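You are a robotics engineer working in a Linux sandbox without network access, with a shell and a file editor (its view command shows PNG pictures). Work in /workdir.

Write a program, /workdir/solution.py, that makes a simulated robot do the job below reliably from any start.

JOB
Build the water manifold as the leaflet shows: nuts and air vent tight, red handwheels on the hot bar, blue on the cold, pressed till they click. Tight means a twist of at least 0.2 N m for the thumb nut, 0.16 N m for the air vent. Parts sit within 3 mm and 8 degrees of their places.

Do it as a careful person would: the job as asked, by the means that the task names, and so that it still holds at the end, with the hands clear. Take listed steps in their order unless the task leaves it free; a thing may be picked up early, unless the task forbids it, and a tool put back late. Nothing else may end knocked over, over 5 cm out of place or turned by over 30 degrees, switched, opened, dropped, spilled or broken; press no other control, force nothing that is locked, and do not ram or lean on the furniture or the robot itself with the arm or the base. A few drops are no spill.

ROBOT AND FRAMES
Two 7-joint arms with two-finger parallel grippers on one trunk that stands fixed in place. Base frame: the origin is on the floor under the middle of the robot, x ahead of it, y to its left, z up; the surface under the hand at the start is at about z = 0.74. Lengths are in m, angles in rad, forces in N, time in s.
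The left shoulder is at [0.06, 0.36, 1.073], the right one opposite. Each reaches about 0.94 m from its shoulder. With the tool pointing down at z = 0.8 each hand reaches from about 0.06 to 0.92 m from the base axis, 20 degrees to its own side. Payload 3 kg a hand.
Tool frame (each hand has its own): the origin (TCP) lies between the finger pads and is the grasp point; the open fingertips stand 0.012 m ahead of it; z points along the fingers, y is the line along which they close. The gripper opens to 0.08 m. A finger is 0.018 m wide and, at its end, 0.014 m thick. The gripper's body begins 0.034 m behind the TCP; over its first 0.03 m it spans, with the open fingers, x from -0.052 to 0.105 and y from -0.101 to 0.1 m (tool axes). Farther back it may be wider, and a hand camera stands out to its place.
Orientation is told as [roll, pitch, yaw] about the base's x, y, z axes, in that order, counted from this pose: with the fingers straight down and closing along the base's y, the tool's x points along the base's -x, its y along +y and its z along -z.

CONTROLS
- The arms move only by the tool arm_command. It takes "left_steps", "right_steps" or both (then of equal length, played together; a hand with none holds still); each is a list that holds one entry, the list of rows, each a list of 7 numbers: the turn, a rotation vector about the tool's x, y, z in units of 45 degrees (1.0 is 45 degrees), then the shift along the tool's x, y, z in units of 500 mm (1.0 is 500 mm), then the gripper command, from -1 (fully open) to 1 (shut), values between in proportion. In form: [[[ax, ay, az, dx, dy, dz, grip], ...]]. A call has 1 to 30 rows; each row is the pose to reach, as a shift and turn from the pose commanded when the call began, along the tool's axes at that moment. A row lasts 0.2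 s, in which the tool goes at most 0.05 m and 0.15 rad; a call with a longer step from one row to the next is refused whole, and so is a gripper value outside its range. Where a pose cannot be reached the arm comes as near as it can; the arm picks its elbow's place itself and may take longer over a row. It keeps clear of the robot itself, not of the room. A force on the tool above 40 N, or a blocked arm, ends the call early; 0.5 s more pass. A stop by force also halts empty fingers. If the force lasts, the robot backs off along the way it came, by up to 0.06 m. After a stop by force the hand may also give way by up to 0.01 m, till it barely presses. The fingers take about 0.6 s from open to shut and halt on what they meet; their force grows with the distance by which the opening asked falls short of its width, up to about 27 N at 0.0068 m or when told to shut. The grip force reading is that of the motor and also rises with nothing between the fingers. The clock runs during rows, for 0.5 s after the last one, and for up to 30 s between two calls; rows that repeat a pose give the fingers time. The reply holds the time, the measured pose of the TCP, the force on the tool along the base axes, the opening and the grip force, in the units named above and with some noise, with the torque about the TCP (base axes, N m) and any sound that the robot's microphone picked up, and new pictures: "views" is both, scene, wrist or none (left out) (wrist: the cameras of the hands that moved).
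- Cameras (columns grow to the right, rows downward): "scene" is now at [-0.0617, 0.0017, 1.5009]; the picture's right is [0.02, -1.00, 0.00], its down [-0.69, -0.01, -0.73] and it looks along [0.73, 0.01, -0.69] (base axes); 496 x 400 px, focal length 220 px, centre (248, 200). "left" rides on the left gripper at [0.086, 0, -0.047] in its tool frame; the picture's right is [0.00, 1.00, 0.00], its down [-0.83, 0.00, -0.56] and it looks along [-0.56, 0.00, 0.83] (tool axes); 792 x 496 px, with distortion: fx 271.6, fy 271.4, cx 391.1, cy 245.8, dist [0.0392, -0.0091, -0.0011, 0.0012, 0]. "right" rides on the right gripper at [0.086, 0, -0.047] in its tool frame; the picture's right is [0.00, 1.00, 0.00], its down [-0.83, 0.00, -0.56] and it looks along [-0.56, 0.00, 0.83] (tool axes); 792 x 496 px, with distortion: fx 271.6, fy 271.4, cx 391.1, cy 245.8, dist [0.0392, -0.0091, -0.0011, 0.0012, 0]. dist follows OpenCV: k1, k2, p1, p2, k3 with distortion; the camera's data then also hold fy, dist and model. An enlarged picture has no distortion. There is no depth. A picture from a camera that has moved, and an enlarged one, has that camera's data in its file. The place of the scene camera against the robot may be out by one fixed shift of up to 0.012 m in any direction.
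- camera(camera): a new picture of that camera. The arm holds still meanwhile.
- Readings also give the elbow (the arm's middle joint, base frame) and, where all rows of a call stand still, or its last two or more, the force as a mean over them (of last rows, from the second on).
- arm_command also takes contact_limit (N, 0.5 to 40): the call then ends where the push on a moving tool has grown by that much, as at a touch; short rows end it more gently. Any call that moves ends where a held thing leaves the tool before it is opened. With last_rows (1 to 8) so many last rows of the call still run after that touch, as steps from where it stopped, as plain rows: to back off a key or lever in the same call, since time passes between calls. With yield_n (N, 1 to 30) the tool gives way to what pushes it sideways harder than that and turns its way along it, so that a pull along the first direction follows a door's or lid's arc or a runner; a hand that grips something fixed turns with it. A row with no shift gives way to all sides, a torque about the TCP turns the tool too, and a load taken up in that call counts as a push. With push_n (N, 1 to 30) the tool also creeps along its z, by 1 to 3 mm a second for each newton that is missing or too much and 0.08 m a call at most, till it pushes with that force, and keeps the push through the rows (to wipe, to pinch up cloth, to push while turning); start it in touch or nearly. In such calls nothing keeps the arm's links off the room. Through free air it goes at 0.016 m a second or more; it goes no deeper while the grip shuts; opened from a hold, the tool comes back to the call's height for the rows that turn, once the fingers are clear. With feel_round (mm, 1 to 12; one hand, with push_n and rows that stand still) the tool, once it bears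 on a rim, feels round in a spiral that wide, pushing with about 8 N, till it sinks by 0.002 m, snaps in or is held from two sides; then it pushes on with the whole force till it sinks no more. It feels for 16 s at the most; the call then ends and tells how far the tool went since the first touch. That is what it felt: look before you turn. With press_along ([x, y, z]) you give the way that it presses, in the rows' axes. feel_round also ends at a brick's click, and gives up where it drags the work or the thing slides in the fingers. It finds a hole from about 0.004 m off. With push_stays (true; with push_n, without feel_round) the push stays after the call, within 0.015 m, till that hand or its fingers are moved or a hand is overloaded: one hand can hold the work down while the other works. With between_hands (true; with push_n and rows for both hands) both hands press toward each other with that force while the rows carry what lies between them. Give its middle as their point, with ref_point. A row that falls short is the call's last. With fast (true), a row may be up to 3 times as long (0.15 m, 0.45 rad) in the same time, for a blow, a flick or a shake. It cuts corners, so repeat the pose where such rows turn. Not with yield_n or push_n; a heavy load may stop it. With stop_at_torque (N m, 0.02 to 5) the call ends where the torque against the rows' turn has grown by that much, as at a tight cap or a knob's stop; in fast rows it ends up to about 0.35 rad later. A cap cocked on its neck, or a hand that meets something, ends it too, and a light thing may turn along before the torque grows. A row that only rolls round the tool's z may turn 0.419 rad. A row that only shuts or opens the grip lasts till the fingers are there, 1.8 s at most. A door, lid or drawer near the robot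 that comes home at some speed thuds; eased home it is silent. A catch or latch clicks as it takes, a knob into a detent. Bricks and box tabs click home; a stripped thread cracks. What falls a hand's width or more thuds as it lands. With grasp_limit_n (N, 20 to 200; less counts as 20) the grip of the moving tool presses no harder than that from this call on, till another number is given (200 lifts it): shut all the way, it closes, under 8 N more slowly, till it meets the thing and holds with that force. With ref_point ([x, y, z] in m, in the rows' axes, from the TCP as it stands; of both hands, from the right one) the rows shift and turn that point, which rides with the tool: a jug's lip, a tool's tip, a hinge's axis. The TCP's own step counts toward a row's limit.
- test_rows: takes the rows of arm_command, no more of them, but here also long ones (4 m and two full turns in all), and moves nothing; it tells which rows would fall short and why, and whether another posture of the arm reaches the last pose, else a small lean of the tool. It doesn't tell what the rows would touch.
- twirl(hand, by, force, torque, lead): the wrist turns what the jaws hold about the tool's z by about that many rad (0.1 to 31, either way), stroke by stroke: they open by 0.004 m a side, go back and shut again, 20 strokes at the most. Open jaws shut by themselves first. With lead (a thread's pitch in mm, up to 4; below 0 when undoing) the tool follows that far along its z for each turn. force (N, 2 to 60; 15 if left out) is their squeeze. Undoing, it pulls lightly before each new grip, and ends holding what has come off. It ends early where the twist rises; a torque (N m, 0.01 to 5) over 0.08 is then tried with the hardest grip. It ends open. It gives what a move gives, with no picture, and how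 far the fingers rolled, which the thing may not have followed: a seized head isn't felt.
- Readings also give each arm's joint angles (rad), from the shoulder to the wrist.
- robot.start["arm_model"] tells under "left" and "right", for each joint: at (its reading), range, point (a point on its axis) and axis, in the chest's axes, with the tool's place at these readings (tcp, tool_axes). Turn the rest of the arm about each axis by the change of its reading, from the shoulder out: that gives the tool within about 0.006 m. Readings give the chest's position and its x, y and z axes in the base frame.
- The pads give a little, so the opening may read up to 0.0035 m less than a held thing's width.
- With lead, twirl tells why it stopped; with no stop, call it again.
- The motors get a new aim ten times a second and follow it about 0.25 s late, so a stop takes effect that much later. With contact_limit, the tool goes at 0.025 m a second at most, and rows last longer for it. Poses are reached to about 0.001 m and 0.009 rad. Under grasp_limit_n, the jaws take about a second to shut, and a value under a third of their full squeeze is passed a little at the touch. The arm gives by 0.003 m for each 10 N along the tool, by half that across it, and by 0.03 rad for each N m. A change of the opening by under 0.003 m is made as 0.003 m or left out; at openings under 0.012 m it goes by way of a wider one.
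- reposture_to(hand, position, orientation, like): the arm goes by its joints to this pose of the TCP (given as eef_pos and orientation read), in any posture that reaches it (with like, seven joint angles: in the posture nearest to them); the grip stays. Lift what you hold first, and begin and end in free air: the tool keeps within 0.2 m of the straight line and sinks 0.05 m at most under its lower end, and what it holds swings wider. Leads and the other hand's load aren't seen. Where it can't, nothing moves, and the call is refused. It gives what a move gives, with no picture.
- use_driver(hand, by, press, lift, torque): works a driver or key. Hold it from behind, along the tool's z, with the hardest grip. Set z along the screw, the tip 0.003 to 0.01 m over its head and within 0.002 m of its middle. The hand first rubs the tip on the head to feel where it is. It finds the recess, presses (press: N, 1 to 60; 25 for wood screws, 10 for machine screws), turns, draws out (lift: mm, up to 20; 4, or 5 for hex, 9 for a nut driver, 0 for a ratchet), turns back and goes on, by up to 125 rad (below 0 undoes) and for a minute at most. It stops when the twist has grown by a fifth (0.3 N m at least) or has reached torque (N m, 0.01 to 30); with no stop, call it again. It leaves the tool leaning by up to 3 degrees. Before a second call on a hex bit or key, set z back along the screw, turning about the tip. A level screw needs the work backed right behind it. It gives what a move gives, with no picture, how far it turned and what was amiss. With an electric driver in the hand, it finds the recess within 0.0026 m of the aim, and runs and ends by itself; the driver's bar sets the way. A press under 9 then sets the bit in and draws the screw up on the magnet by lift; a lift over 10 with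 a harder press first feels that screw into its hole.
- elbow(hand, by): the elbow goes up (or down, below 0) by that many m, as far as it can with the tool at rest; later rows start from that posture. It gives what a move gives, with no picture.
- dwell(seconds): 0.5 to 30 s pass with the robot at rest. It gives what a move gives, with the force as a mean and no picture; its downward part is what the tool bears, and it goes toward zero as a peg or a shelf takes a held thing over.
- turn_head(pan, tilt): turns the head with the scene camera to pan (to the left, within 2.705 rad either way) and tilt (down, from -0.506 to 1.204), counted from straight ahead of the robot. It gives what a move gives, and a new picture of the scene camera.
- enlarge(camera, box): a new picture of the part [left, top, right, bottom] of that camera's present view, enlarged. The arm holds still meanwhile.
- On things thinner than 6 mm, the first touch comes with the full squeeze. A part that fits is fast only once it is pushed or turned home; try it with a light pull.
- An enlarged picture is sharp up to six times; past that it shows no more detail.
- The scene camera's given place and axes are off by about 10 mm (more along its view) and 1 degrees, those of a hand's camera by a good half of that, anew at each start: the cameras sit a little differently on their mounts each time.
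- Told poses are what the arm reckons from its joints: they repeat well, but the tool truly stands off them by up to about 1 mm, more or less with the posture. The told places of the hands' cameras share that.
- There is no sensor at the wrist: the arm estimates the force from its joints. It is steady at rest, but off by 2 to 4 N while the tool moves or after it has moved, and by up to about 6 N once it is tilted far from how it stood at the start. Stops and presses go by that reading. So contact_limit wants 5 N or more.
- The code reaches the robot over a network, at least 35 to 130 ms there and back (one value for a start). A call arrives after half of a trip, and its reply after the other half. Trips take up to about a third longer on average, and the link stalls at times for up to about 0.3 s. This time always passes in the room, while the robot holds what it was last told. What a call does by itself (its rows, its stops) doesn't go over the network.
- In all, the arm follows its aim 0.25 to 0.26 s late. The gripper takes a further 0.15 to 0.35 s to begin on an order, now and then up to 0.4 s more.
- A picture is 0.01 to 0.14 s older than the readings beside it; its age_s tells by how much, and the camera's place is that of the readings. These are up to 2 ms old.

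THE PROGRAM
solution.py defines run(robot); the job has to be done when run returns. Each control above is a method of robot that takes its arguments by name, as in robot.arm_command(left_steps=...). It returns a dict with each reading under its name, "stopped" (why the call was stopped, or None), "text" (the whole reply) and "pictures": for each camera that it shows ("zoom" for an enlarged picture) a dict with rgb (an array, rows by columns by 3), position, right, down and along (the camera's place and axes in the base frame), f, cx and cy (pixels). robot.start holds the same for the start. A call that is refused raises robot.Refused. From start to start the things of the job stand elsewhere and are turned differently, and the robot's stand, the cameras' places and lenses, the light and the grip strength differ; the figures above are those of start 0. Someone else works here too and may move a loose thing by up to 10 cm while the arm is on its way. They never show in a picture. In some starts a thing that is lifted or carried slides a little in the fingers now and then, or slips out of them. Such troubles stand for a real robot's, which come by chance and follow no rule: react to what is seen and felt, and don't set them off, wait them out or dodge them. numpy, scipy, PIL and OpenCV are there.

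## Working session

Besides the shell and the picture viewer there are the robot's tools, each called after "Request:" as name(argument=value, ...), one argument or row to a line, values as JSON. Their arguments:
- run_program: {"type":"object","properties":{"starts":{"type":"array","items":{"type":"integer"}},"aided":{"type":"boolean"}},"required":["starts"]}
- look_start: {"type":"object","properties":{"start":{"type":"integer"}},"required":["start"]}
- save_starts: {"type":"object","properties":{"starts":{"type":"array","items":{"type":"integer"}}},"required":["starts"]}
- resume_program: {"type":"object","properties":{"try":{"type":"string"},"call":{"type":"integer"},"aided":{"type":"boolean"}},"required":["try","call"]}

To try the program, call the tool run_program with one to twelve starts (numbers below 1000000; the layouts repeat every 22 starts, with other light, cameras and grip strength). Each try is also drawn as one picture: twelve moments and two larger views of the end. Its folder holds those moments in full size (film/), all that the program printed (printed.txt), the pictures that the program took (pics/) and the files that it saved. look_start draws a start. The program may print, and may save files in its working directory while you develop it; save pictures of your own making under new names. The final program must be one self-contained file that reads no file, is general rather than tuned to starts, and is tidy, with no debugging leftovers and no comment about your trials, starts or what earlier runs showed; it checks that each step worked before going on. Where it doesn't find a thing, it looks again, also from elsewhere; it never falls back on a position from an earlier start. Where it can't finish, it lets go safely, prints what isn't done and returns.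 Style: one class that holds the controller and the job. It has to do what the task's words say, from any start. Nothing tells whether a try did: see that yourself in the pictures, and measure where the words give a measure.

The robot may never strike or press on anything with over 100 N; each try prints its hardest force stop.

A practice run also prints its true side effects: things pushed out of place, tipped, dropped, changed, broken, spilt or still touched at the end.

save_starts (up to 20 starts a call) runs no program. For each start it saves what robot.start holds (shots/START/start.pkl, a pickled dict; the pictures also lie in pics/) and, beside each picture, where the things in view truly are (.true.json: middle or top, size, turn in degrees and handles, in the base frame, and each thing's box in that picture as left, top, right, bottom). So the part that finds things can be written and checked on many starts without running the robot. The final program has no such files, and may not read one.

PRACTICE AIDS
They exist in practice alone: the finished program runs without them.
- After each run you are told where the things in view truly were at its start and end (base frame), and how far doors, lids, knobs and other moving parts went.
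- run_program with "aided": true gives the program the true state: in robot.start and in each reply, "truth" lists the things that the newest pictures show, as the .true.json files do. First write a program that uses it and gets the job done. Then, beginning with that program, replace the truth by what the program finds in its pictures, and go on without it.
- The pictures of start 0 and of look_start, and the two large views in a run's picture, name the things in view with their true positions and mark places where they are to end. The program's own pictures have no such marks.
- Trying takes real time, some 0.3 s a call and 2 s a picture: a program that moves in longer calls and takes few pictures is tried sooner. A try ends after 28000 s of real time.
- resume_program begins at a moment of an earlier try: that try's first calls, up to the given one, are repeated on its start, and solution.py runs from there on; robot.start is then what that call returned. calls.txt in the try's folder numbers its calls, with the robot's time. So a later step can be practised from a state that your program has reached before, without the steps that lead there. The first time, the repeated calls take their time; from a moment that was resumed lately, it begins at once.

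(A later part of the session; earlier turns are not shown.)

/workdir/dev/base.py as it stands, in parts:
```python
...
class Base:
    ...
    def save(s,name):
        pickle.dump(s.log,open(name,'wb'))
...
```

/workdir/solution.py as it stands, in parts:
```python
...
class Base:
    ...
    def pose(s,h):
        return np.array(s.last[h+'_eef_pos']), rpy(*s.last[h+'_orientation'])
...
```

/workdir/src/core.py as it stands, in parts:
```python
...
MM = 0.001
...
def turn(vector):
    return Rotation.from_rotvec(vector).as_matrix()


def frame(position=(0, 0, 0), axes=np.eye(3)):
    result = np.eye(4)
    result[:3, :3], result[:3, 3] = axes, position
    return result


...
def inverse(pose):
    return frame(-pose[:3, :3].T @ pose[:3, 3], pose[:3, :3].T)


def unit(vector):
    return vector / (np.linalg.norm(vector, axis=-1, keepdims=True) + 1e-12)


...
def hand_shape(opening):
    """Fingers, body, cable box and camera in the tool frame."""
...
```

```bash
cd /workdir && cat dev/base.py && cat dev/cal.py && cat dev/t_fit.py && cat dev/sheet.py && ls runs shots | head -60
```

```text
import numpy as np, pickle, cv2
from scipy.spatial.transform import Rotation as Rot
R0 = np.diag([-1.0, 1.0, -1.0])
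def rpy(r=0,p=0,y=0):
    return Rot.from_euler('xyz',[r,p,y]).as_matrix()@R0
class Base:
    def __init__(s, robot):
        s.robot=robot; s.last=robot.start; s.log=[]
        s.grip={h: 1-2*robot.start[h+'_width']/0.08 for h in ('left','right')}
        for h in s.grip: s.grip[h]=float(np.clip(s.grip[h],-1,1))
    def pose(s,h):
        return np.array(s.last[h+'_eef_pos']), rpy(*s.last[h+'_orientation'])
    def rows(s,h,p,R,g=None,speed=0.04,turn=0.13,hold=0):
        p0,Rc=s.pose(h)
        if p is None: p=p0
        if R is None: R=Rc
        d=Rc.T@(np.array(p)-p0); rv=Rot.from_matrix(Rc.T@R).as_rotvec()
        n=int(max(1,np.ceil(np.linalg.norm(d)/speed),np.ceil(np.linalg.norm(rv)/turn)))
        if g is not None: s.grip[h]=g
        return [list(rv*min(1,i/n)/(np.pi/4))+list(d*min(1,i/n)/0.5)+[s.grip[h]] for i in range(1,n+1+hold)]
    def move(s,h,p=None,R=None,g=None,speed=0.04,turn=0.13,hold=0,**kw):
        while True:
            rows=s.rows(h,p,R,g,speed,turn,hold)
            s.last=s.robot.arm_command(**{h+'_steps':[[list(map(float,r)) for r in rows[:30]]]},**kw)
            if s.last['stopped']: print('stopped',s.last['stopped'])
            if len(rows)<=30 or s.last['stopped']: return s.last
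    def snap(s,cam,name,box=None):
        if box is None:
            r=s.robot.camera(camera=cam); p=r['pictures'][cam]
        else:
            r=s.robot.enlarge(camera=cam,box=[int(b) for b in box]); p=r['pictures']['zoom']
        e=dict(name=name,cam=cam,pic=p,box=box,pose=s.pose(cam) if cam!='scene' else None,truth=r.get('truth'))
        s.log.append(e); return p
    def save(s,name):
        pickle.dump(s.log,open(name,'wb'))
CAM_P=np.array([0.086,0,-0.047]); CAM_A=np.array([-0.5613,0,0.8276])
def proj(pic,P):
    d=np.atleast_2d(P)-pic['position']
    z=d@pic['along']
    return np.c_[pic['cx']+pic['f']*(d@pic['right'])/z, pic['cy']+pic.get('fy',pic['f'])*(d@pic['down'])/z]
def view_pose(T,dist,R,off=0.0):
    "tool position so that T lies dist from the camera, off rad towards picture top"
    a=Rot.from_rotvec([0,off,0]).apply(CAM_A)
    return np.array(T)-R@(a*dist+CAM_P)
def zoom_at(b,h,name,T,radius):
    p,R=b.pose(h)
    q=R.T@(np.array(T)-p)-CAM_P
    z=q@CAM_A; u=q[1]/z*271.6+391; v=q@np.array([-0.8276,0,-0.5613])/z*271.6+246
    r=max(41.5,radius/z*271.6)
    box=[u-r*1.6,v-r,u+r*1.6,v+r]
    box=[max(0,box[0]),max(0,box[1]),min(792,box[2]),min(496,box[3])]
    return b.snap(h,name,box)
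def both(b,pl,Rl,pr,Rr,gl=None,gr=None,speed=0.04,hold=0,**kw):
    A=b.rows('left',pl,Rl,gl,speed); B=b.rows('right',pr,Rr,gr,speed)
    n=max(len(A),len(B))
    f=lambda r:[[float(x*min(1,i/n)) for x in r[-1][:6]]+[float(r[-1][6])] for i in range(1,n+1+hold)]
    b.last=b.robot.arm_command(left_steps=[f(A)],right_steps=[f(B)],**kw)
    if b.last['stopped']: print('stopped',b.last['stopped'])
    return b.last
def lean(az,tilt,yaw):
    "tool yawed by yaw, fingers leaning by tilt towards azimuth az"
    return Rot.from_rotvec(tilt*np.array([np.sin(az),-np.cos(az),0])).as_matrix()@rpy(0,0,yaw)
def zoom_pts(b,h,name,P,margin=8):
    p,R=b.pose(h)
    q=(np.array(P)-p)@R-CAM_P
    z=q@CAM_A; u=q[:,1]/z*271.6+391; v=q@np.array([-0.8276,0,-0.5613])/z*271.6+246
    box=[max(0,u.min()-margin),max(0,v.min()-margin),min(792,u.max()+margin),min(496,v.max()+margin)]
    return b.snap(h,name,box)
import pickle,cv2,numpy as np,sys
from scipy.spatial.transform import Rotation as Rot
from scipy.optimize import least_squares
from scipy.ndimage import map_coordinates
def quad(img,score,thr):
    m=(cv2.GaussianBlur(score,(0,0),1.5)>thr).astype(np.uint8)
    n,lab,st,_=cv2.connectedComponentsWithStats(m)
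    k=1+np.argmax(st[1:,4])
    c=max(cv2.findContours((lab==k).astype(np.uint8),cv2.RETR_EXTERNAL,cv2.CHAIN_APPROX_NONE)[0],key=len)
    hull=cv2.convexHull(c)
    for e in np.arange(1,20,0.5):
        q=cv2.approxPolyDP(hull,e,True)
        if len(q)<=4: break
    if len(q)!=4: return None
    q=q[:,0].astype(float); cen=q.mean(0); lines=[]
    for i in range(4):
        a,b=q[i],q[(i+1)%4]; t=(b-a)/np.linalg.norm(b-a); nn=np.array([-t[1],t[0]])
        if nn@(a-cen)<0: nn=-nn
        s=np.linspace(.12,.88,40)[:,None]*(b-a)+a; d=np.arange(-6,6.01,.25)
        P=s[:,None]+d[None,:,None]*nn
        pr=map_coordinates(img,[P[...,1],P[...,0]],order=1)
        hi=pr[:,:6].mean(1,keepdims=True); lo=pr[:,-6:].mean(1,keepdims=True)
        off=-6.125+((pr-lo)/(hi-lo)).sum(1)*.25
        x=np.linspace(-1,1,40); w=np.ones(40)
        for _ in range(5):
            co=np.polyfit(x,off,1,w=w); r=off-np.polyval(co,x); w=1/np.sqrt(1+(r/.3)**2)
        p0=s[0]+nn*np.polyval(co,-1); p1=s[-1]+nn*np.polyval(co,1)
        lines.append(np.cross([*p0,1],[*p1,1]))
    C=[np.cross(lines[i-1],lines[i]) for i in range(4)]
    return np.array([c[:2]/c[2] for c in C])
M0=np.array([[0,1,0],[-0.8269,0,-0.5624],[-0.5624,0,0.8269]]);M0=Rot.from_matrix(M0).as_matrix()
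def hand(e):
    p=e['pic']; Rc=Rot.from_matrix(np.array([p['right'],p['down'],p['along']])).as_matrix()
    return e['pose'][0], Rc.T@M0
def cam(e,X,dp=None):
    P,R=hand(e)
    if dp is not None: P=P+dp[:3]; R=Rot.from_rotvec(dp[3:]).as_matrix()@R
    return P+R@(np.array([0.086,0,-0.047])+X[:3]), M0@Rot.from_rotvec(X[3:6]).as_matrix().T@R.T
def proj(e,c,P,k=1):
    q=(P-c[0])@c[1].T; p=e['pic']
    return np.c_[p['cx']-.5+k*p['f']*q[:,0]/q[:,2],p['cy']-.5+k*p['f']*q[:,1]/q[:,2]]
def labels(B,D):
    u0,u1,v0,v1=D
    L=np.array([[u,s*v,0] for s in(1,-1) for u in(u0,u1) for v in(v0,v1)])
    return L@Rot.from_rotvec([0,0,B[3]]).as_matrix().T+B[:3]
def observe(e,B):
    im=e['pic']['rgb'].astype(np.float32); S=im.sum(2)+30
    out=np.full((8,2),np.nan)
    pred=proj(e,cam(e,np.zeros(6)),labels(B,[-.1,.07,.037,.063]))
    for j,(sc,lin,thr) in enumerate((((im[...,0]-im[...,1]*1.0-abs(im[...,1]-im[...,2]))/S,im[...,0]-im[...,1],.2),((im[...,2]-im[...,0])/S,im[...,2]-im[...,0],.22))):
        m=np.zeros(sc.shape,np.uint8); cv2.fillConvexPoly(m,cv2.convexHull(pred[4*j:4*j+4].astype(np.int32)),1); m=cv2.dilate(m,np.ones((91,91)))
        q=quad(lin,sc*m,thr)
        if q is None or q.min()<5 or (q>[787,493]).any(): continue
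        pp=pred[4*j:4*j+4]; pp=pp-pp.mean(0)+q.mean(0)
        idx=[np.argmin(np.linalg.norm(q-p,axis=1)) for p in pp]
        if len(set(idx))==4: out[4*j:4*j+4]=q[idx]
    return out
if __name__=='__main__':
  res={}
  for s in (13,17,18,5):
    L=pickle.load(open(f'runs/008_start{s}/geo.pkl','rb'))
    t=[t for t in L[3]['truth'] if 'board' in t['name']][0]
    B0=np.array([*t['centre'][:2],0.748,np.radians(t['yaw'])])
    for h in('left','right'):
        E=[e for e in L if e['name'].startswith(h+'_board')]
        O=[observe(e,B0) for e in E]
        def f(x):
            r=[]
            for i,(e,o) in enumerate(zip(E,O)):
                dp=x[15+6*i:21+6*i]
                r+=list(np.nan_to_num((proj(e,cam(e,x[:6],dp),labels(x[6:10],[x[10],x[10]+x[11],x[12],x[13]]),x[14])-o).ravel())/0.2)+list(dp[:3]/.0004)+list(dp[3:]/.001)
            return np.array(r+[(x[10]+x[11]/2+.015)/1e-5,(x[14]-1)/float(sys.argv[1])])
        x0=np.r_[np.zeros(6),B0,-.1,.17,.037,.063,1,np.zeros(6*len(E))]
        r=least_squares(f,x0,loss='soft_l1',x_scale=1e-3); x=r.x
        res[s,h]=x
        rr=r.fun[:-2].reshape(len(E),-1)
        print(s,h,'X',np.round(x[:3]*1e3,1),np.round(np.degrees(x[3:6]),2),'B',np.round((x[6:9]-B0[:3])*1e3,1),round(np.degrees(x[9]),2),'lab',np.round(x[11:14]*1e3,2),'k %.4f'%x[14],'px %.2f'%(0.2*np.median(abs(rr[:,:16]))),'dp',np.round(x[15:].reshape(-1,6).std(0)*1e3,2),sum(np.isfinite(o).sum() for o in O)//2)
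  pickle.dump(res,open('dev/cal.pkl','wb'))
import sys,time; sys.path.insert(0,'dev')
from dims import *
rng=np.random.default_rng(1)
R1=turn(Z*np.radians(-1)); B=res[18,'right'][6:10];RB=turn(Z*B[3])
for name,kind,pose,ns in [('nut','nut',frame([.6555,-.2553,.74]),(0,1)),('vent','vent',frame([.6022,-.291,.74]),(0,1)),('wheel','red wheel',frame([.753,-.319,.74]),(0,1)),('ins','insert',frame([.7885,.461,.741]),(0,2)),('clamp','clamp',frame([.6256,.4453,.739],turn(Z*np.radians(108))),(1,2)),('colda','cold bar',frame(np.array([.8034,-.195,.74])+R1@[-.0165,.0105,0],R1),(0,2)),('cradle','board',frame(B[:3]+RB@[-.015,0,-.012],RB),(0,1))]:
    for sel in ([ns[0]],[ns[1]],ns):
        vs=V(*[f'{name}{i}' for i in sel]); out=[];t=time.time()
        for k in range(6):
            p=pose.copy(); p[:2,3]+=rng.uniform(-.005,.005,2)
            q,s=fit(vs,SHAPES[kind],p,[.003,.003,.0007,0,0,0.01*(kind in('clamp','cold bar','board'))])
            out.append([*(q[:3,3]-pose[:3,3])*1e3,s])
        out=np.array(out); print(name,sel,np.round(out.mean(0),2),np.round(out.std(0),2),'%.2fs'%((time.time()-t)/6))
import sys,pickle
from PIL import Image, ImageDraw
def sheet(ims,names,out,cols=2,scale=1.0,rot=False):
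    w=int(792*scale);h=int(498*scale)
    W=Image.new('RGB',(cols*w,((len(ims)+cols-1)//cols)*h))
    for i,(a,n) in enumerate(zip(ims,names)):
        im=Image.fromarray(a) if not isinstance(a,Image.Image) else a
        if rot: im=im.rotate(180)
        k=min(w/im.width,h/im.height)
        if abs(k-1)>0.01: im=im.resize((int(im.width*k),int(im.height*k)),Image.LANCZOS)
        ImageDraw.Draw(im).text((4,4),n,fill=(255,255,0))
        W.paste(im,(i%cols*w,i//cols*h))
    W.save(out)
if __name__=='__main__':
    L=pickle.load(open(sys.argv[1],'rb'))
    names=sys.argv[3:]
    E=[e for n in names for e in L if e['name']==n] if names else L
    sheet([e['pic']['rgb'] for e in E],[e['name'] for e in E],sys.argv[2],rot=True)
runs:
003_start0
004_start2
005_start2
006_start2
007_start2
008_start13
008_start17
008_start18
008_start5
009_start18

shots:
0
1
10
11
12
13
14
15
16
17
18
19
2
20
21
22
23
3
4
5
6
7
8
9
```

View /workdir/start0/pics/000_scene.png

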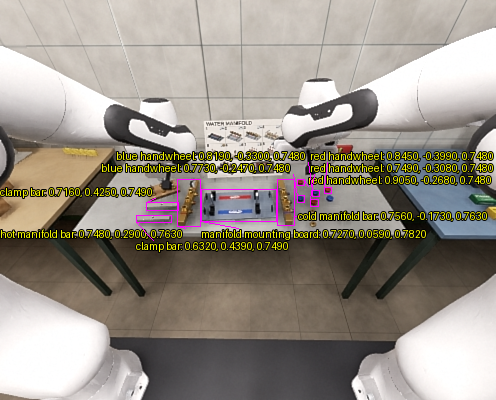

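```bash
cd /workdir && ls v pics | head -80 && cat dev/dims.py dev/dims2.py | head -120; cat ls_starts.py; cat solution.py | sed -n '75,200p'
```

```text
pics:

v:
a.png
all_scene.png
b.png
import sys; sys.path.insert(0,'src'); sys.path.insert(0,'dev')
from core import *
import cal, pickle
from scipy.spatial import cKDTree
from sheet import sheet
res=pickle.load(open('dev/cal.pkl','rb'))
def getview(e,s=18):
    c=cal.cam(e,res[s,e['cam']][:6]); return make_view(e['pic'],frame(c[0],c[1].T))
def draw(view,pts,col=(0,255,0),im=None):
    im=view.rgb.copy() if im is None else im
    for p in project(view,pts): cv2.circle(im,tuple((p*8).astype(int)),6,col,-1,cv2.LINE_AA,3)
    return im
def fitdims(views,build,d0,pose0,free,yaw=False,spans=(3,2,1,0.6,0.4),count=700,freez=False):
    names=list(free); d=dict(d0); n=len(views)
    x=np.r_[[d[k] for k in names],np.zeros(4),np.zeros(3*n)]
    def unpack(x):
        dd=dict(d0); dd.update(zip(names,x)); q=x[len(names):]
        return build(**dd),[frame(pose0[:3,3]+(q[:3]*[1,1,freez]+q[4+3*i:7+3*i])*MM,turn(Z*q[3]*0.01*yaw)@pose0[:3,:3]) for i in range(n)]
    for span in spans:
        body,poses=unpack(x); obs=[]
        for v,p in zip(views,poses):
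            P,D=outline(v,body,p,count=count); E=edge_profiles(v,P,D,span*MM); o,w=edge_offsets(E,span*MM)
            obs.append((E.pixels+o[:,None]*E.across,w,E.scale*MM,E.across))
        def f(x):
            body,poses=unpack(x); r=[]
            for v,p,(q,w,k,ac) in zip(views,poses,obs):
                P,D=outline(v,body,p,count=count*2); uv=project(v,P); t=unit(project(v,P+1e-4*D)-uv); nn=t[:,::-1]*[1,-1]
                j=cKDTree(uv).query(q)[1]; sg=np.sign((nn[j]*ac).sum(1)+1e-9)
                r.append(w*sg*((q-uv[j])*nn[j]).sum(1)/k/0.1)
            return np.r_[np.concatenate(r),x[len(names)+4:]/0.03,(x[:len(names)]-[d0[k] for k in names])/3,x[len(names):len(names)+4]/10]
        for it in range(3):
            r0=f(x); J=np.array([(f(x+0.03*e)-r0)/0.03 for e in np.eye(len(x))]).T
            J[abs(J).max(1)>200]=0
            w=1/np.sqrt(1+(r0/(span*3))**2); w[-(len(x)):]=1
            x=x-np.linalg.lstsq(J*w[:,None],r0*w,rcond=None)[0]
    body,poses=unpack(x)
    print({k:round(float(v),2) for k,v in zip(names,x)},'shift',np.round(x[len(names):len(names)+4],2),'med',round(np.median(abs(f(x)))*0.1,3))
    return [draw(v,outline(v,body,p,count=count)[0]) for v,p in zip(views,poses)]
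L={e['name']:e for e in pickle.load(open('runs/009_start18/geo.pkl','rb'))}
V=lambda *n:[getview(L[k]) for k in n]
if __name__=='__main__':
    ims=[]
    nut=lambda r,z0,z1,rh,rc,c: shape([lathe([(r-c,z0),(r,z0+c),(r,z1-c),(r-c,z1)]),lathe([(rc,0),(rc,z0)])],[ring(rh,z1-.4)])
    ims+=fitdims(V('nut0','nut1','nut2','vent2'),nut,dict(r=13,z0=4,z1=14,rh=4.2,rc=7,c=.6),frame([.656,-.2545,.74]),['r','z0','z1','rh','rc'])[::3]
    vent=lambda r,z1,rt,z2,rc,z3: shape([lathe([(r-.5,0),(r,.5),(r,z1),(rt,z2)]),lathe([(rc,z2),(rc,z3-1),(rc-1,z3)])])
    ims+=fitdims(V('vent0','vent1','vent2'),vent,dict(r=13,z1=38,rt=10.5,z2=41,rc=4.5,z3=48),frame([.603,-.290,.74]),['r','z1','rt','z2','rc','z3'])[:1]
    wheel=lambda r,z1,rt,z2: shape([lathe([(r-.5,0),(r,.5),(r,z1),(rt,z2)])])
    ims+=fitdims(V('wheel0','wheel1','wheel2'),wheel,dict(r=16,z1=15,rt=14,z2=17),frame([.754,-.319,.74]),['r','z1','rt','z2'])[:1]
    ins=lambda r,z0,z1,rs,z2: shape([lathe([(r-.5,z0),(r,z0+.5),(r,z1-.7),(r-.7,z1)]),lathe([(rs,z1),(rs,z2-1.),(rs-1.,z2)])])
    ims+=fitdims(V('ins0','ins1','ins2'),ins,dict(r=11.5,z0=16,z1=28,rs=4,z2=44),frame([.789,.461,.74]),['r','z0','z1','rs','z2'])[:1]
    clamp=lambda l,w,z0,z1,rh,f0,f1,fw: shape([block((-w,w),(-l,l),(z0,z1)),block((-fw,fw),(f0,f1),(0,z0)),block((-fw,fw),(-f1,-f0),(0,z0))],[ring(rh,z1)])
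    ims+=fitdims(V('clamp0','clamp1','clamp2'),clamp,dict(l=73,w=12,z0=8,z1=18,rh=4.6,f0=67,f1=73,fw=12),frame([.626,.445,.74],turn(Z*np.radians(18))),['l','w','z0','z1','rh','f0','f1','fw'],yaw=True)[:1]
    sheet(ims,['']*6,'v/a.png',rot=True)
import sys; sys.path.insert(0,'dev')
from dims import *
def outlet(x,w,zo,e):
    a=lathe([(7,w),(7,e)]); return np.c_[a[:,0]+x,-a[:,2],a[:,1]+zo]
def bar(x0,x1,w,h,rp,zp,rh,sp,zo,e,b,bw,xn=150,rn=5,zn=42,nip=False):
    S=[block((x0,x1),(-w,w),(0,h),1.0)]+[lathe([(rp,h),(rp,zp-.5),(rp-.5,zp)],x) for x in(-sp,0,sp)]+[outlet(x,w,zo,e) for x in(-sp,0,sp)]
    if nip: S.append(lathe([(rn,h),(rn,zn-1),(rn-1,zn)],xn))
    return shape(S,[ring(rh,zp,x) for x in(-sp,0,sp)]+[oblong((s*b-bw,s*b+bw),(-w+1,w-1),h) for s in(-1,1)])
d=dict(x0=-135,x1=168,w=15,h=31,rp=13,zp=46,rh=9,sp=60,zo=15,e=36,b=86,bw=2.5)
a=np.radians(-1);R=turn(Z*a)
ims=fitdims(V('cold0','cold1','colda0','colda1','colda2'),bar,d,frame(np.array([.804,-.194,.74])+R@[-.0165,.0105,0],R),list(d),yaw=True,count=1500)[2:]
d2=dict(d,xn=150,rn=5,zn=42,nip=True)
ims+=fitdims(V('hot0','hot1','nip0','nip1'),bar,d2,frame(np.array([.827,.284,.739])+R@[-.0165,.0105,0],R),['x0','x1','h','zp','sp','b','xn','rn','zn','w'],yaw=True,count=1500)[2:]
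def board(cx,cw,zf,zt,vi,vo,s0,s1,st,sw,zs,rs,zz,lv0=38,lv1=62,p0=-153.5,p1=186.5,pw=92):
    S=[block((p0,p1),(-pw,pw),(3,12),1)]
    for s in(-1,1):
        for x in(-cx,cx):
            S.append(block((x-cw,x+cw),(50*s-vo,50*s+vo),(12,zf)))
            for t in(-1,1):
                S.append(np.vstack([block((x-cw,x+cw),(50*s+t*vi,50*s+t*vo),(zf,zt-5)),oblong((x-cw,x+cw),(50*s+t*(vi+3),50*s+t*vo),zt)]))
        for x,t in((s0,-1),(s1,1)):
            S.append(np.vstack([block((x,x+t*st),(50*s-sw,50*s+sw),(12,zs-4)),oblong((x+t*2.5,x+t*st),(50*s-sw,50*s+sw),zs)]))
        S.append(lathe([(rs,12),(rs,zz-1),(rs-1,zz)],s*cx))
    return shape(S,[oblong((-80,80),(s*lv0,s*lv1),12.05) for s in(-1,1)])
d=dict(cx=105,cw=10,zf=21,zt=42,vi=16,vo=22,s0=-136.5,s1=169.5,st=5,sw=12,zs=38,rs=4,zz=83,p0=-153.5,p1=186.5,pw=92)
B=res[18,'right'][6:10];R=turn(Z*B[3])
L2={e['name']:e for e in pickle.load(open('runs/008_start18/geo.pkl','rb'))}
ims+=fitdims(V('cradle0','cradle1')+[getview(L2[f'right_board{i}']) for i in(0,4,7)],board,d,frame(B[:3]+R@[-.015,0,-.012],R),list(d),yaw=True,count=2500,freez=True)[:1]
sheet(ims,['']*6,'v/a.png',rot=True)
import json,glob,pickle,numpy as np
from PIL import Image
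for s in range(24):
    th={}
    for f in glob.glob(f'shots/{s}/pics/*.true.json'):
        for t in json.load(open(f))['things']:
            th[(t['name'],tuple(t['centre']))]=t
    d=pickle.load(open(f'shots/{s}/start.pkl','rb'))
    print('==',s,d['left_eef_pos'],d['right_eef_pos'],d['left_orientation'])
    for k in sorted(th):
        t=th[k]; print('  ',t['name'],t['centre'],t['size'],t['yaw'],t['tilt'])
            R=lean(az,tilt,yaw); fwd=np.array([np.cos(yaw),np.sin(yaw),0])
            p=T-a*fwd+hh*Z-R@CAM_P
            if abs(Rot.from_matrix(b.pose(h)[1].T@R).as_rotvec()[2])>0.3 or np.linalg.norm(p-b.pose(h)[0])>0.1:
                b.move(h,b.pose(h)[0]*[1,1,0]+[0,0,0.9])
                b.move(h,p*[1,1,0]+[0,0,0.9],R)
            b.move(h,p,R,hold=2,contact_limit=None) if False else b.move(h,p,R,hold=2)
            if np.linalg.norm(p-b.pose(h)[0])>0.003: print(name,i,'short')
            zoom_at(b,h,f'{name}{i}',T,rad)
    h='right'
    S=[(0,0,0,0.085,0.12),(1.3,0,0,0.01,0.12),(-1.0,0,0,0.085,0.12)]
    views(h,'nut',[0.656,-0.254,0.747],0.025,S)
    views(h,'vent',[0.605,-0.292,0.76],0.035,[(0,0,0,0.085,0.11),(1.3,0,0,0.01,0.12),(1.3,0.3,1.3,0.12,0.05)])
    views(h,'wheel',[0.754,-0.319,0.748],0.025,S)
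    views(h,'cold',[0.77,-0.19,0.765],0.11,[(0,0,0,0.12,0.16),(1.57,0,0,0.15,0.15)])
    views(h,'colda',[0.70,-0.19,0.765],0.05,[(1.57,0,0,0.1,0.11),(0,0,0,0.06,0.13),(-1.4,0,0,0.04,0.13)])
    views(h,'cradle',[0.70,-0.06,0.765],0.06,[(1.45,0,0,0.1,0.13),(-0.13,0,0,0.1,0.13)])
    b.move(h,[0.55,-0.4,1.0],rpy())
    h='left'
    views(h,'hot',[0.827,0.29,0.765],0.17,[(1.57,0.25,0,0.06,0.22),(-1.57,0.25,0,0.1,0.22)])
    views(h,'nip',[0.96,0.29,0.775],0.03,[(0,0.35,0,0.22,0.12),(-2.9,0.6,0,-0.05,0.2)])
    views(h,'ins',[0.789,0.461,0.77],0.03,[(0,0,0,0.1,0.1),(-1.3,0,0,0.085,0.1),(-2.8,0.3,0,0.0,0.13)])
    views(h,'clamp',[0.626,0.445,0.75],0.06,[(0.3,0,0,0.1,0.11),(-1.3,0,0,0.12,0.11),(-2.8,0,0,0.03,0.14)])
    views(h,'tray',[0.815,0.465,0.75],0.09,[(0,0,0,0.15,0.15)])
    # gripper from the side
    both(b,[0.6,0.17,1.0],lean(-1.57,0.9,-1.57),[0.6,-0.17,0.98],rpy())
    b.snap('left','gripper'); zoom_at(b,'left','gripper2',[0.58,-0.17,1.01],0.1)
    b.log[-1]['other']=b.pose('right')
    b.save('geo.pkl')
```

```bash
cd /workdir && python3 - <<'E'
from PIL import Image
ims=[Image.open(f'shots/{s}/pics/000_{h}.png') for s in (18,5) for h in ('left','right')]
W=Image.new('RGB',(1584,992))
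for i,im in enumerate(ims): W.paste(im.rotate(180),((i%2)*792,(i//2)*496))
W.save('v/a.png')
E
ls shots/18 shots/18/pics; python3 - <<'E'
import pickle
d=pickle.load(open('/workdir/shots/18/start.pkl','rb'))
print([k for k in d]); print({k:v for k,v in d['pictures']['left'].items() if k!='rgb'})
print(d['arm_model']['left'].keys() if isinstance(d['arm_model']['left'],dict) else d['arm_model']['left'])
for s in range(22):
    d=pickle.load(open(f'/workdir/shots/{s}/start.pkl','rb'))
    print(s,d['left_eef_pos'],d['right_eef_pos'],d['chest position'])
E
```

```text
shots/18:
pics
start.pkl

shots/18/pics:
000_left.json
000_left.png
000_left.true.json
000_right.json
000_right.png
000_right.true.json
000_scene.json
000_scene.png
000_scene.true.json
['stopped', 'text', 'time_s', 'left_eef_pos', 'left_orientation', 'left_force', 'left_ft_torque', 'left_width', 'left_grip_force', 'left_joint angles', 'left_elbow', 'right_eef_pos', 'right_orientation', 'right_force', 'right_ft_torque', 'right_width', 'right_grip_force', 'right_joint angles', 'right_elbow', 'chest position', 'chest axes', 'head pan, tilt', 'pictures', 'arm_model']
{'position': array([0.4188, 0.2152, 1.1034]), 'right': array([0.0029, 1.    , 0.0017]), 'down': array([ 0.8286, -0.0034,  0.5597]), 'along': array([ 5.597e-01, -2.000e-04, -8.287e-01]), 'f': 271.6, 'cx': 391.1, 'cy': 245.8, 'fy': 271.4, 'dist': array([ 0.0392, -0.0091, -0.0011,  0.0012,  0.    ]), 'model': 'radial', 'age_s': 0.032}
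dict_keys(['at', 'range', 'point', 'axis', 'slides', 'tcp', 'tool_axes'])
0 [0.5695, 0.2532, 1.0024] [0.5946, -0.1751, 1.0438] [0.0, 0.0001, 1.0729]
1 [0.6275, 0.2743, 1.0684] [0.6471, -0.2313, 1.065] [-0.0001, -0.0001, 1.0731]
2 [0.4798, 0.1989, 1.0925] [0.5111, -0.2314, 1.0757] [-0.0, -0.0, 1.073]
3 [0.4863, 0.1744, 1.0569] [0.4864, -0.2185, 1.0092] [0.0001, -0.0, 1.073]
4 [0.5276, 0.2804, 1.0549] [0.5362, -0.1546, 1.0578] [0.0001, 0.0002, 1.073]
5 [0.3541, 0.6591, 1.042] [0.5133, -0.2421, 1.0469] [-0.0002, 0.0002, 1.073]
6 [0.5483, 0.2455, 1.0505] [0.561, -0.1808, 1.0509] [-0.0, -0.0, 1.0731]
7 [0.4399, 0.7451, 1.0023] [0.5178, -0.2318, 1.093] [-0.0001, -0.0, 1.0731]
8 [0.4564, 0.2356, 1.0799] [0.532, -0.2321, 1.0231] [-0.0, 0.0001, 1.073]
9 [0.3512, 0.6628, 1.0399] [0.545, -0.1542, 1.0784] [-0.0001, -0.0001, 1.0731]
10 [0.57, 0.3348, 1.0983] [0.5116, -0.2409, 1.0183] [-0.0, -0.0, 1.073]
11 [0.5456, 0.2793, 1.0005] [0.5407, -0.2191, 1.0467] [0.0001, -0.0, 1.0732]
12 [0.3543, 0.6601, 1.0444] [0.5723, -0.2614, 1.0119] [0.0001, 0.0, 1.0729]
13 [0.5336, 0.2497, 1.0261] [0.5386, -0.1807, 1.077] [0.0001, 0.0, 1.0729]
14 [0.5012, 0.2278, 1.073] [0.5826, -0.2629, 1.0939] [-0.0, -0.0, 1.0727]
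15 [0.5554, 0.2255, 1.0757] [0.5154, -0.2365, 1.0439] [0.0, -0.0001, 1.073]
16 [0.4891, 0.2679, 1.0499] [0.5296, -0.1287, 1.0282] [0.0001, 0.0001, 1.0731]
17 [0.5375, 0.237, 1.0446] [0.4656, -0.2177, 1.0917] [0.0003, -0.0, 1.0729]
18 [0.5035, 0.2167, 1.057] [0.6277, -0.2497, 1.002] [-0.0001, 0.0001, 1.0729]
19 [0.6174, 0.3043, 0.9985] [0.5068, -0.2406, 1.0979] [0.0001, 0.0001, 1.073]
20 [0.4912, 0.1926, 1.0616] [0.4965, -0.2092, 1.1074] [-0.0, -0.0, 1.0729]
21 [0.5819, 0.2182, 1.0486] [0.5109, -0.2229, 1.0504] [-0.0002, -0.0001, 1.073]
```

View /workdir/v/a.png

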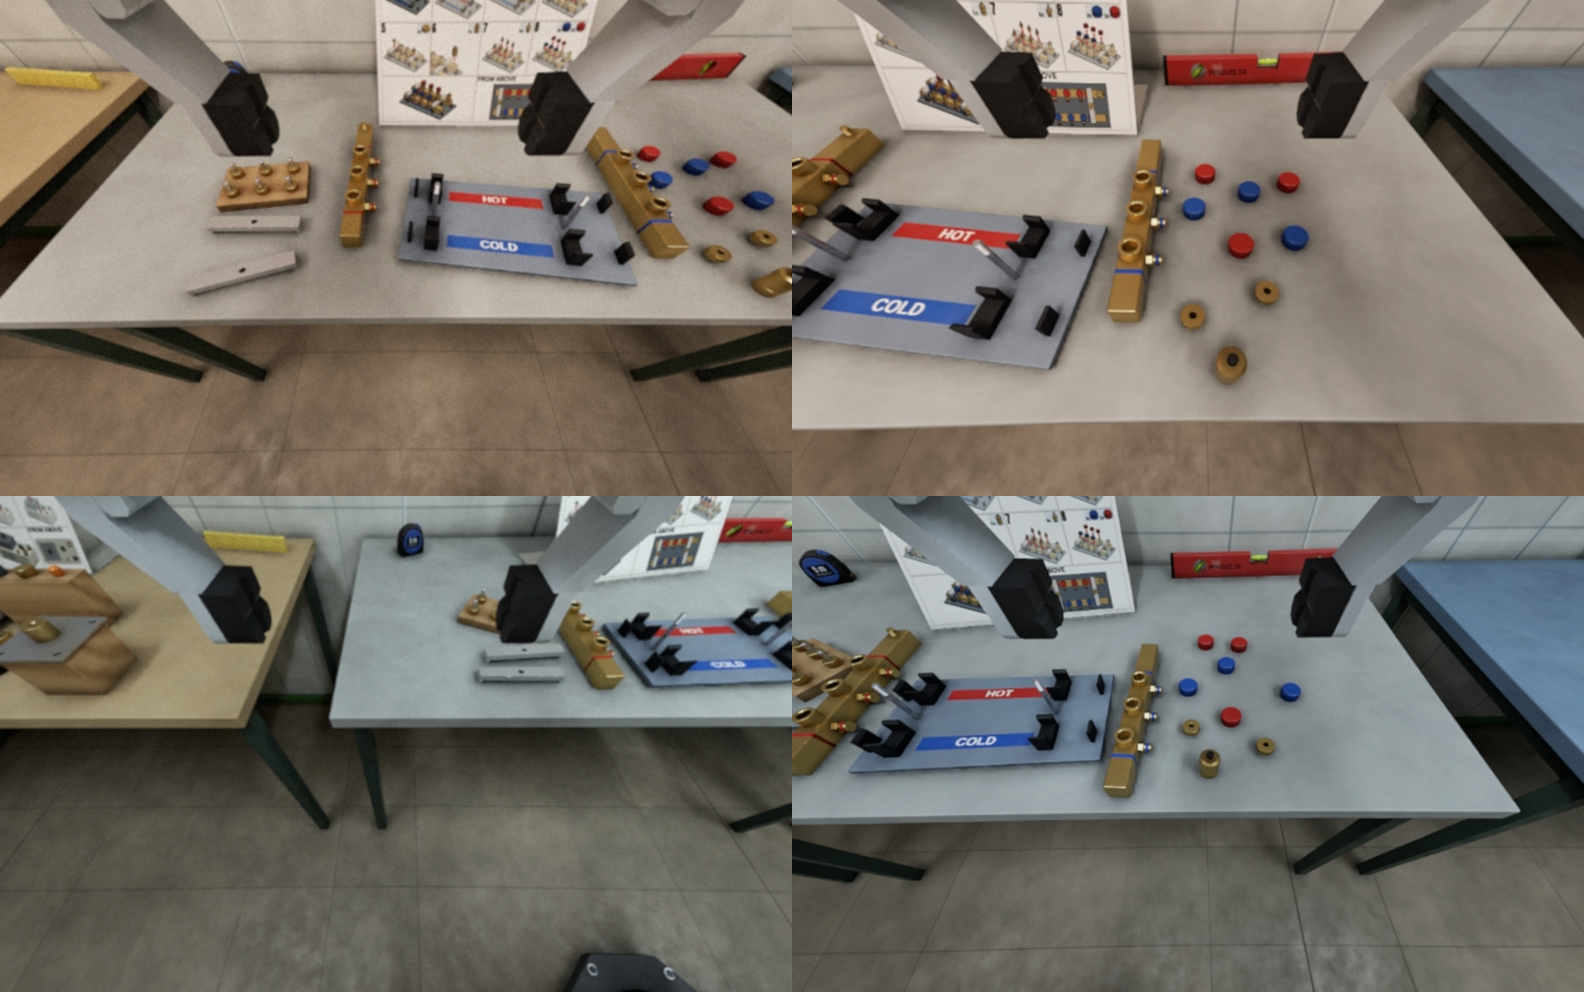

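```bash
cd /workdir && ls src && python3 - <<'E'
import pickle
d=pickle.load(open('/workdir/shots/18/start.pkl','rb'))
for k,v in d['arm_model']['left'].items(): print(k,v)
print(d['left_joint angles'])
E
```

```text
core.py
at [0.20874, -0.22689, 0.10001, 2.36003, 0.02601, 1.00932, 0.29007]
range [[-2.86234, 2.86234], [-1.72788, 1.72788], [-2.86234, 2.86234], [0.10472, 3.03687], [-2.86234, 2.86234], [-0.57596, 3.12414], [-3.64774, 2.07694]]
point [[0.06, 0.36, 0.0], [0.06, 0.36, 0.0], [-0.0096, 0.3747, 0.3079], [0.067, 0.3501, 0.3264], [0.4195, 0.2419, 0.1911], [0.4195, 0.2419, 0.1911], [0.5036, 0.2166, 0.084]]
axis [[0.0, 0.0, -1.0], [0.2072, 0.9783, 0.0], [0.2201, -0.0466, -0.9744], [0.3013, 0.9533, 0.0225], [-0.8098, 0.2434, 0.5338], [0.2881, 0.9576, 0.0004], [0.0015, -0.0009, 1.0]]
slides [False, False, False, False, False, False, False]
tcp [0.5034, 0.2167, -0.016]
tool_axes [[-1.0, 0.0023, 0.0015], [0.0023, 1.0, 0.0009], [-0.0015, 0.0009, -1.0]]
[0.209, -0.227, 0.099, 2.36, 0.026, 1.009, 0.29]
```

```bash
cd /workdir
cat > src/arm.py <<'E'


# ---------------------------------------------------------------- hands

SIDE = {"left": 1, "right": -1}
MOUNT = frame((0.086, 0, -0.047), turn(-0.5973 * Y) @ turn(np.pi / 2 * Z))
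DOWNWARD = np.diag([1.0, -1.0, -1.0])
LOOK_DOWN = 0.5973
FULL_OPENING = 0.08


def wrap(angle):
    return (angle + np.pi) % (2 * np.pi) - np.pi


def heading(vector):
    return np.arctan2(vector[1], vector[0])


def shoulder(hand):
    return np.array([0.06, 0.36 * SIDE[hand], 1.073])


def bearing(hand, point):
    return heading(point - shoulder(hand))


def tool_axes(facing, tilt=0.0):
    """Fingers down with the camera toward facing; a tilt swings the fingertips that way too."""
    return turn(facing * Z) @ turn(-tilt * Y) @ DOWNWARD


def raised(pose, height):
    return frame(pose[:3, 3] + height * Z, pose[:3, :3])


def at_height(pose, height):
    return raised(pose, height - pose[2, 3])


def attitude(hand, pose):
    """A tool's lean (a level rotation vector) and its facing, unwrapped within the wrist's range."""
    axis = np.cross(-Z, pose[:3, 2])
    lean = unit(axis) * np.arctan2(np.linalg.norm(axis), -pose[2, 2])
    middle = bearing(hand, pose[:3, 3]) + 2.35 * SIDE[hand]
    return lean, middle + wrap(heading(turn(-lean) @ pose[:3, 0]) - middle)


def spare_reach(hand, pose):
    """How much farther the wrist could go; below zero where the pose is out of reach."""
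    offset = pose[:3, 3] - 0.207 * pose[:3, 2] - shoulder(hand)
    along = offset @ pose[:3, 2]
    spare = 0.712 - np.hypot(np.linalg.norm(offset - along * pose[:3, 2]) - 0.088, along)
    roll = SIDE[hand] * (attitude(hand, pose)[1] - bearing(hand, pose[:3, 3]))
    return spare if -0.4 < roll < 5.1 else -1.0


def path(hand, start, end, count):
    """Poses from start to end that roll the wrist the way round that it can go."""
    (lean, facing), (end_lean, end_facing) = attitude(hand, start), attitude(hand, end)
    return [frame(start[:3, 3] + share * (end[:3, 3] - start[:3, 3]),
                  turn(lean + share * (end_lean - lean)) @ tool_axes(facing + share * (end_facing - facing)))
            for share in np.arange(1, count + 1) / count]


def row_count(hand, start, end, step):
    (lean, facing), (end_lean, end_facing) = attitude(hand, start), attitude(hand, end)
    swing = np.hypot(np.linalg.norm(end_lean - lean), end_facing - facing)
    return int(np.ceil(max(np.linalg.norm(end[:3, 3] - start[:3, 3]) / step, swing / 0.12, 1)))


def row(start, pose, opening):
    step = inverse(start) @ pose
    spin = Rotation.from_matrix(step[:3, :3]).as_rotvec()
    return [float(value) for value in (*spin / (np.pi / 4), *step[:3, 3] / 0.5, 1 - 2 * opening / FULL_OPENING)]


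def hand_points(opening):
    """Points all over the underside of a hand, in the tool frame."""
    points = []
    for solid in hand_shape(opening).solids:
        for corners in solid[ConvexHull(solid).simplices]:
            count = int(np.ptp(corners, axis=0).max() / (6 * MM)) + 1
            shares = [(i, j, count - i - j) for i in range(count + 1) for j in range(count + 1 - i)]
            points.append(np.array(shares) @ corners / count)
    return np.unique((np.vstack(points) / MM).round(), axis=0) * MM
E
python3 - <<'E'
exec(open('/workdir/src/core.py').read()+open('/workdir/src/arm.py').read())
print(MOUNT.round(4))
import time;t=time.time();print(hand_points(0.04).shape,time.time()-t)
p=frame([.7,.2,.8],tool_axes(3.14,0.2)); print(attitude('left',p),attitude('right',p),spare_reach('left',p))
q=path('left',p,frame([.6,.3,.9],tool_axes(0,.5)),4)[-1];print((q-frame([.6,.3,.9],tool_axes(0,.5))).round(6))
E
grep -n "board" -B2 -A12 runs/008_start18/solution.py 2>/dev/null | head -60; ls runs/008_start18 runs/009_start18 | head -30
```

```text
[[ 0.     -0.8269 -0.5624  0.086 ]
 [ 1.      0.      0.      0.    ]
 [ 0.     -0.5624  0.8269 -0.047 ]
 [ 0.      0.      0.      1.    ]]
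(8604, 3) 0.009442806243896484
(array([ 0.00031853,  0.19999975, -0.        ]), np.float64(3.14)) (array([ 0.00031853,  0.19999975, -0.        ]), np.float64(-3.1431853071795857)) 0.09636237822828364
[[ 0.  0. -0.  0.]
 [ 0. -0.  0.  0.]
 [-0.  0. -0.  0.]
 [ 0.  0.  0.  0.]]
70-    b=Base(robot)
71-    T={t['name']:t for t in robot.start['truth']}
72:    B=T['manifold mounting board']; a=np.radians(B['yaw']); u=np.array([np.cos(a),np.sin(a),0]); v=np.array([-u[1],u[0],0])
73-    C=np.array(B['centre']); C[2]=0.748
74-    P=[C+i*0.17*u+j*0.092*v+[0,0,k] for i in(-1,1) for j in (-1,1) for k in (-.008,0.03)]
75-    both(b,[0.55,0.4,1.0],rpy(),[0.55,-0.4,1.0],rpy(),hold=1)
76-    for h,sg in (('left',-1),('right',1)):
77-        b.move(h,[0.62,-sg*0.62,0.80+0.06],rpy(),hold=2)
78-        for g,w in ((-1,170),(0,110),(0.6,75)):
79-            b.move(h,g=g,hold=6)
80-            b.snap(h,f'{h}_finger{g}',[391-w,375-w*0.628,391+w,375+w*0.628]); b.log[-1]['width']=b.last[h+'_width']
81-        b.move(h,[0.6,-sg*0.3,0.95],rpy(),g=-1)
82-        for i,(yaw,tilt,dx,dy,z) in enumerate([(0,0,-0.02,0,0.93),(-0.9,0,-0.01,0,0.9),(0,0.35,-0.06,0,0.9),(0.0,0,-0.07,-0.1,1.0),(0.9,0,-0.01,-0.01,0.9),(1.6,0,0,-0.02,0.94),(2.5,0,0.0,-0.01,0.92),(3.1,0.4,-0.04,0,0.92)]):
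83-            R=lean(0,tilt,sg*yaw)
84-            b.move(h,[C[0]+dx,C[1]+sg*dy,z],R,hold=3)
85:            zoom_pts(b,h,f'{h}_board{i}',P,14)
86-        b.move(h,[0.55,-sg*0.4,1.0],rpy(0,0,sg*1.5)); b.move(h,None,rpy())
87-    b.save('geo.pkl')
runs/008_start18:
calls.txt
film
film.png
geo.pkl
pics
printed.txt
solution.py

runs/009_start18:
calls.txt
film
film.png
geo.pkl
pics
printed.txt
solution.py
```

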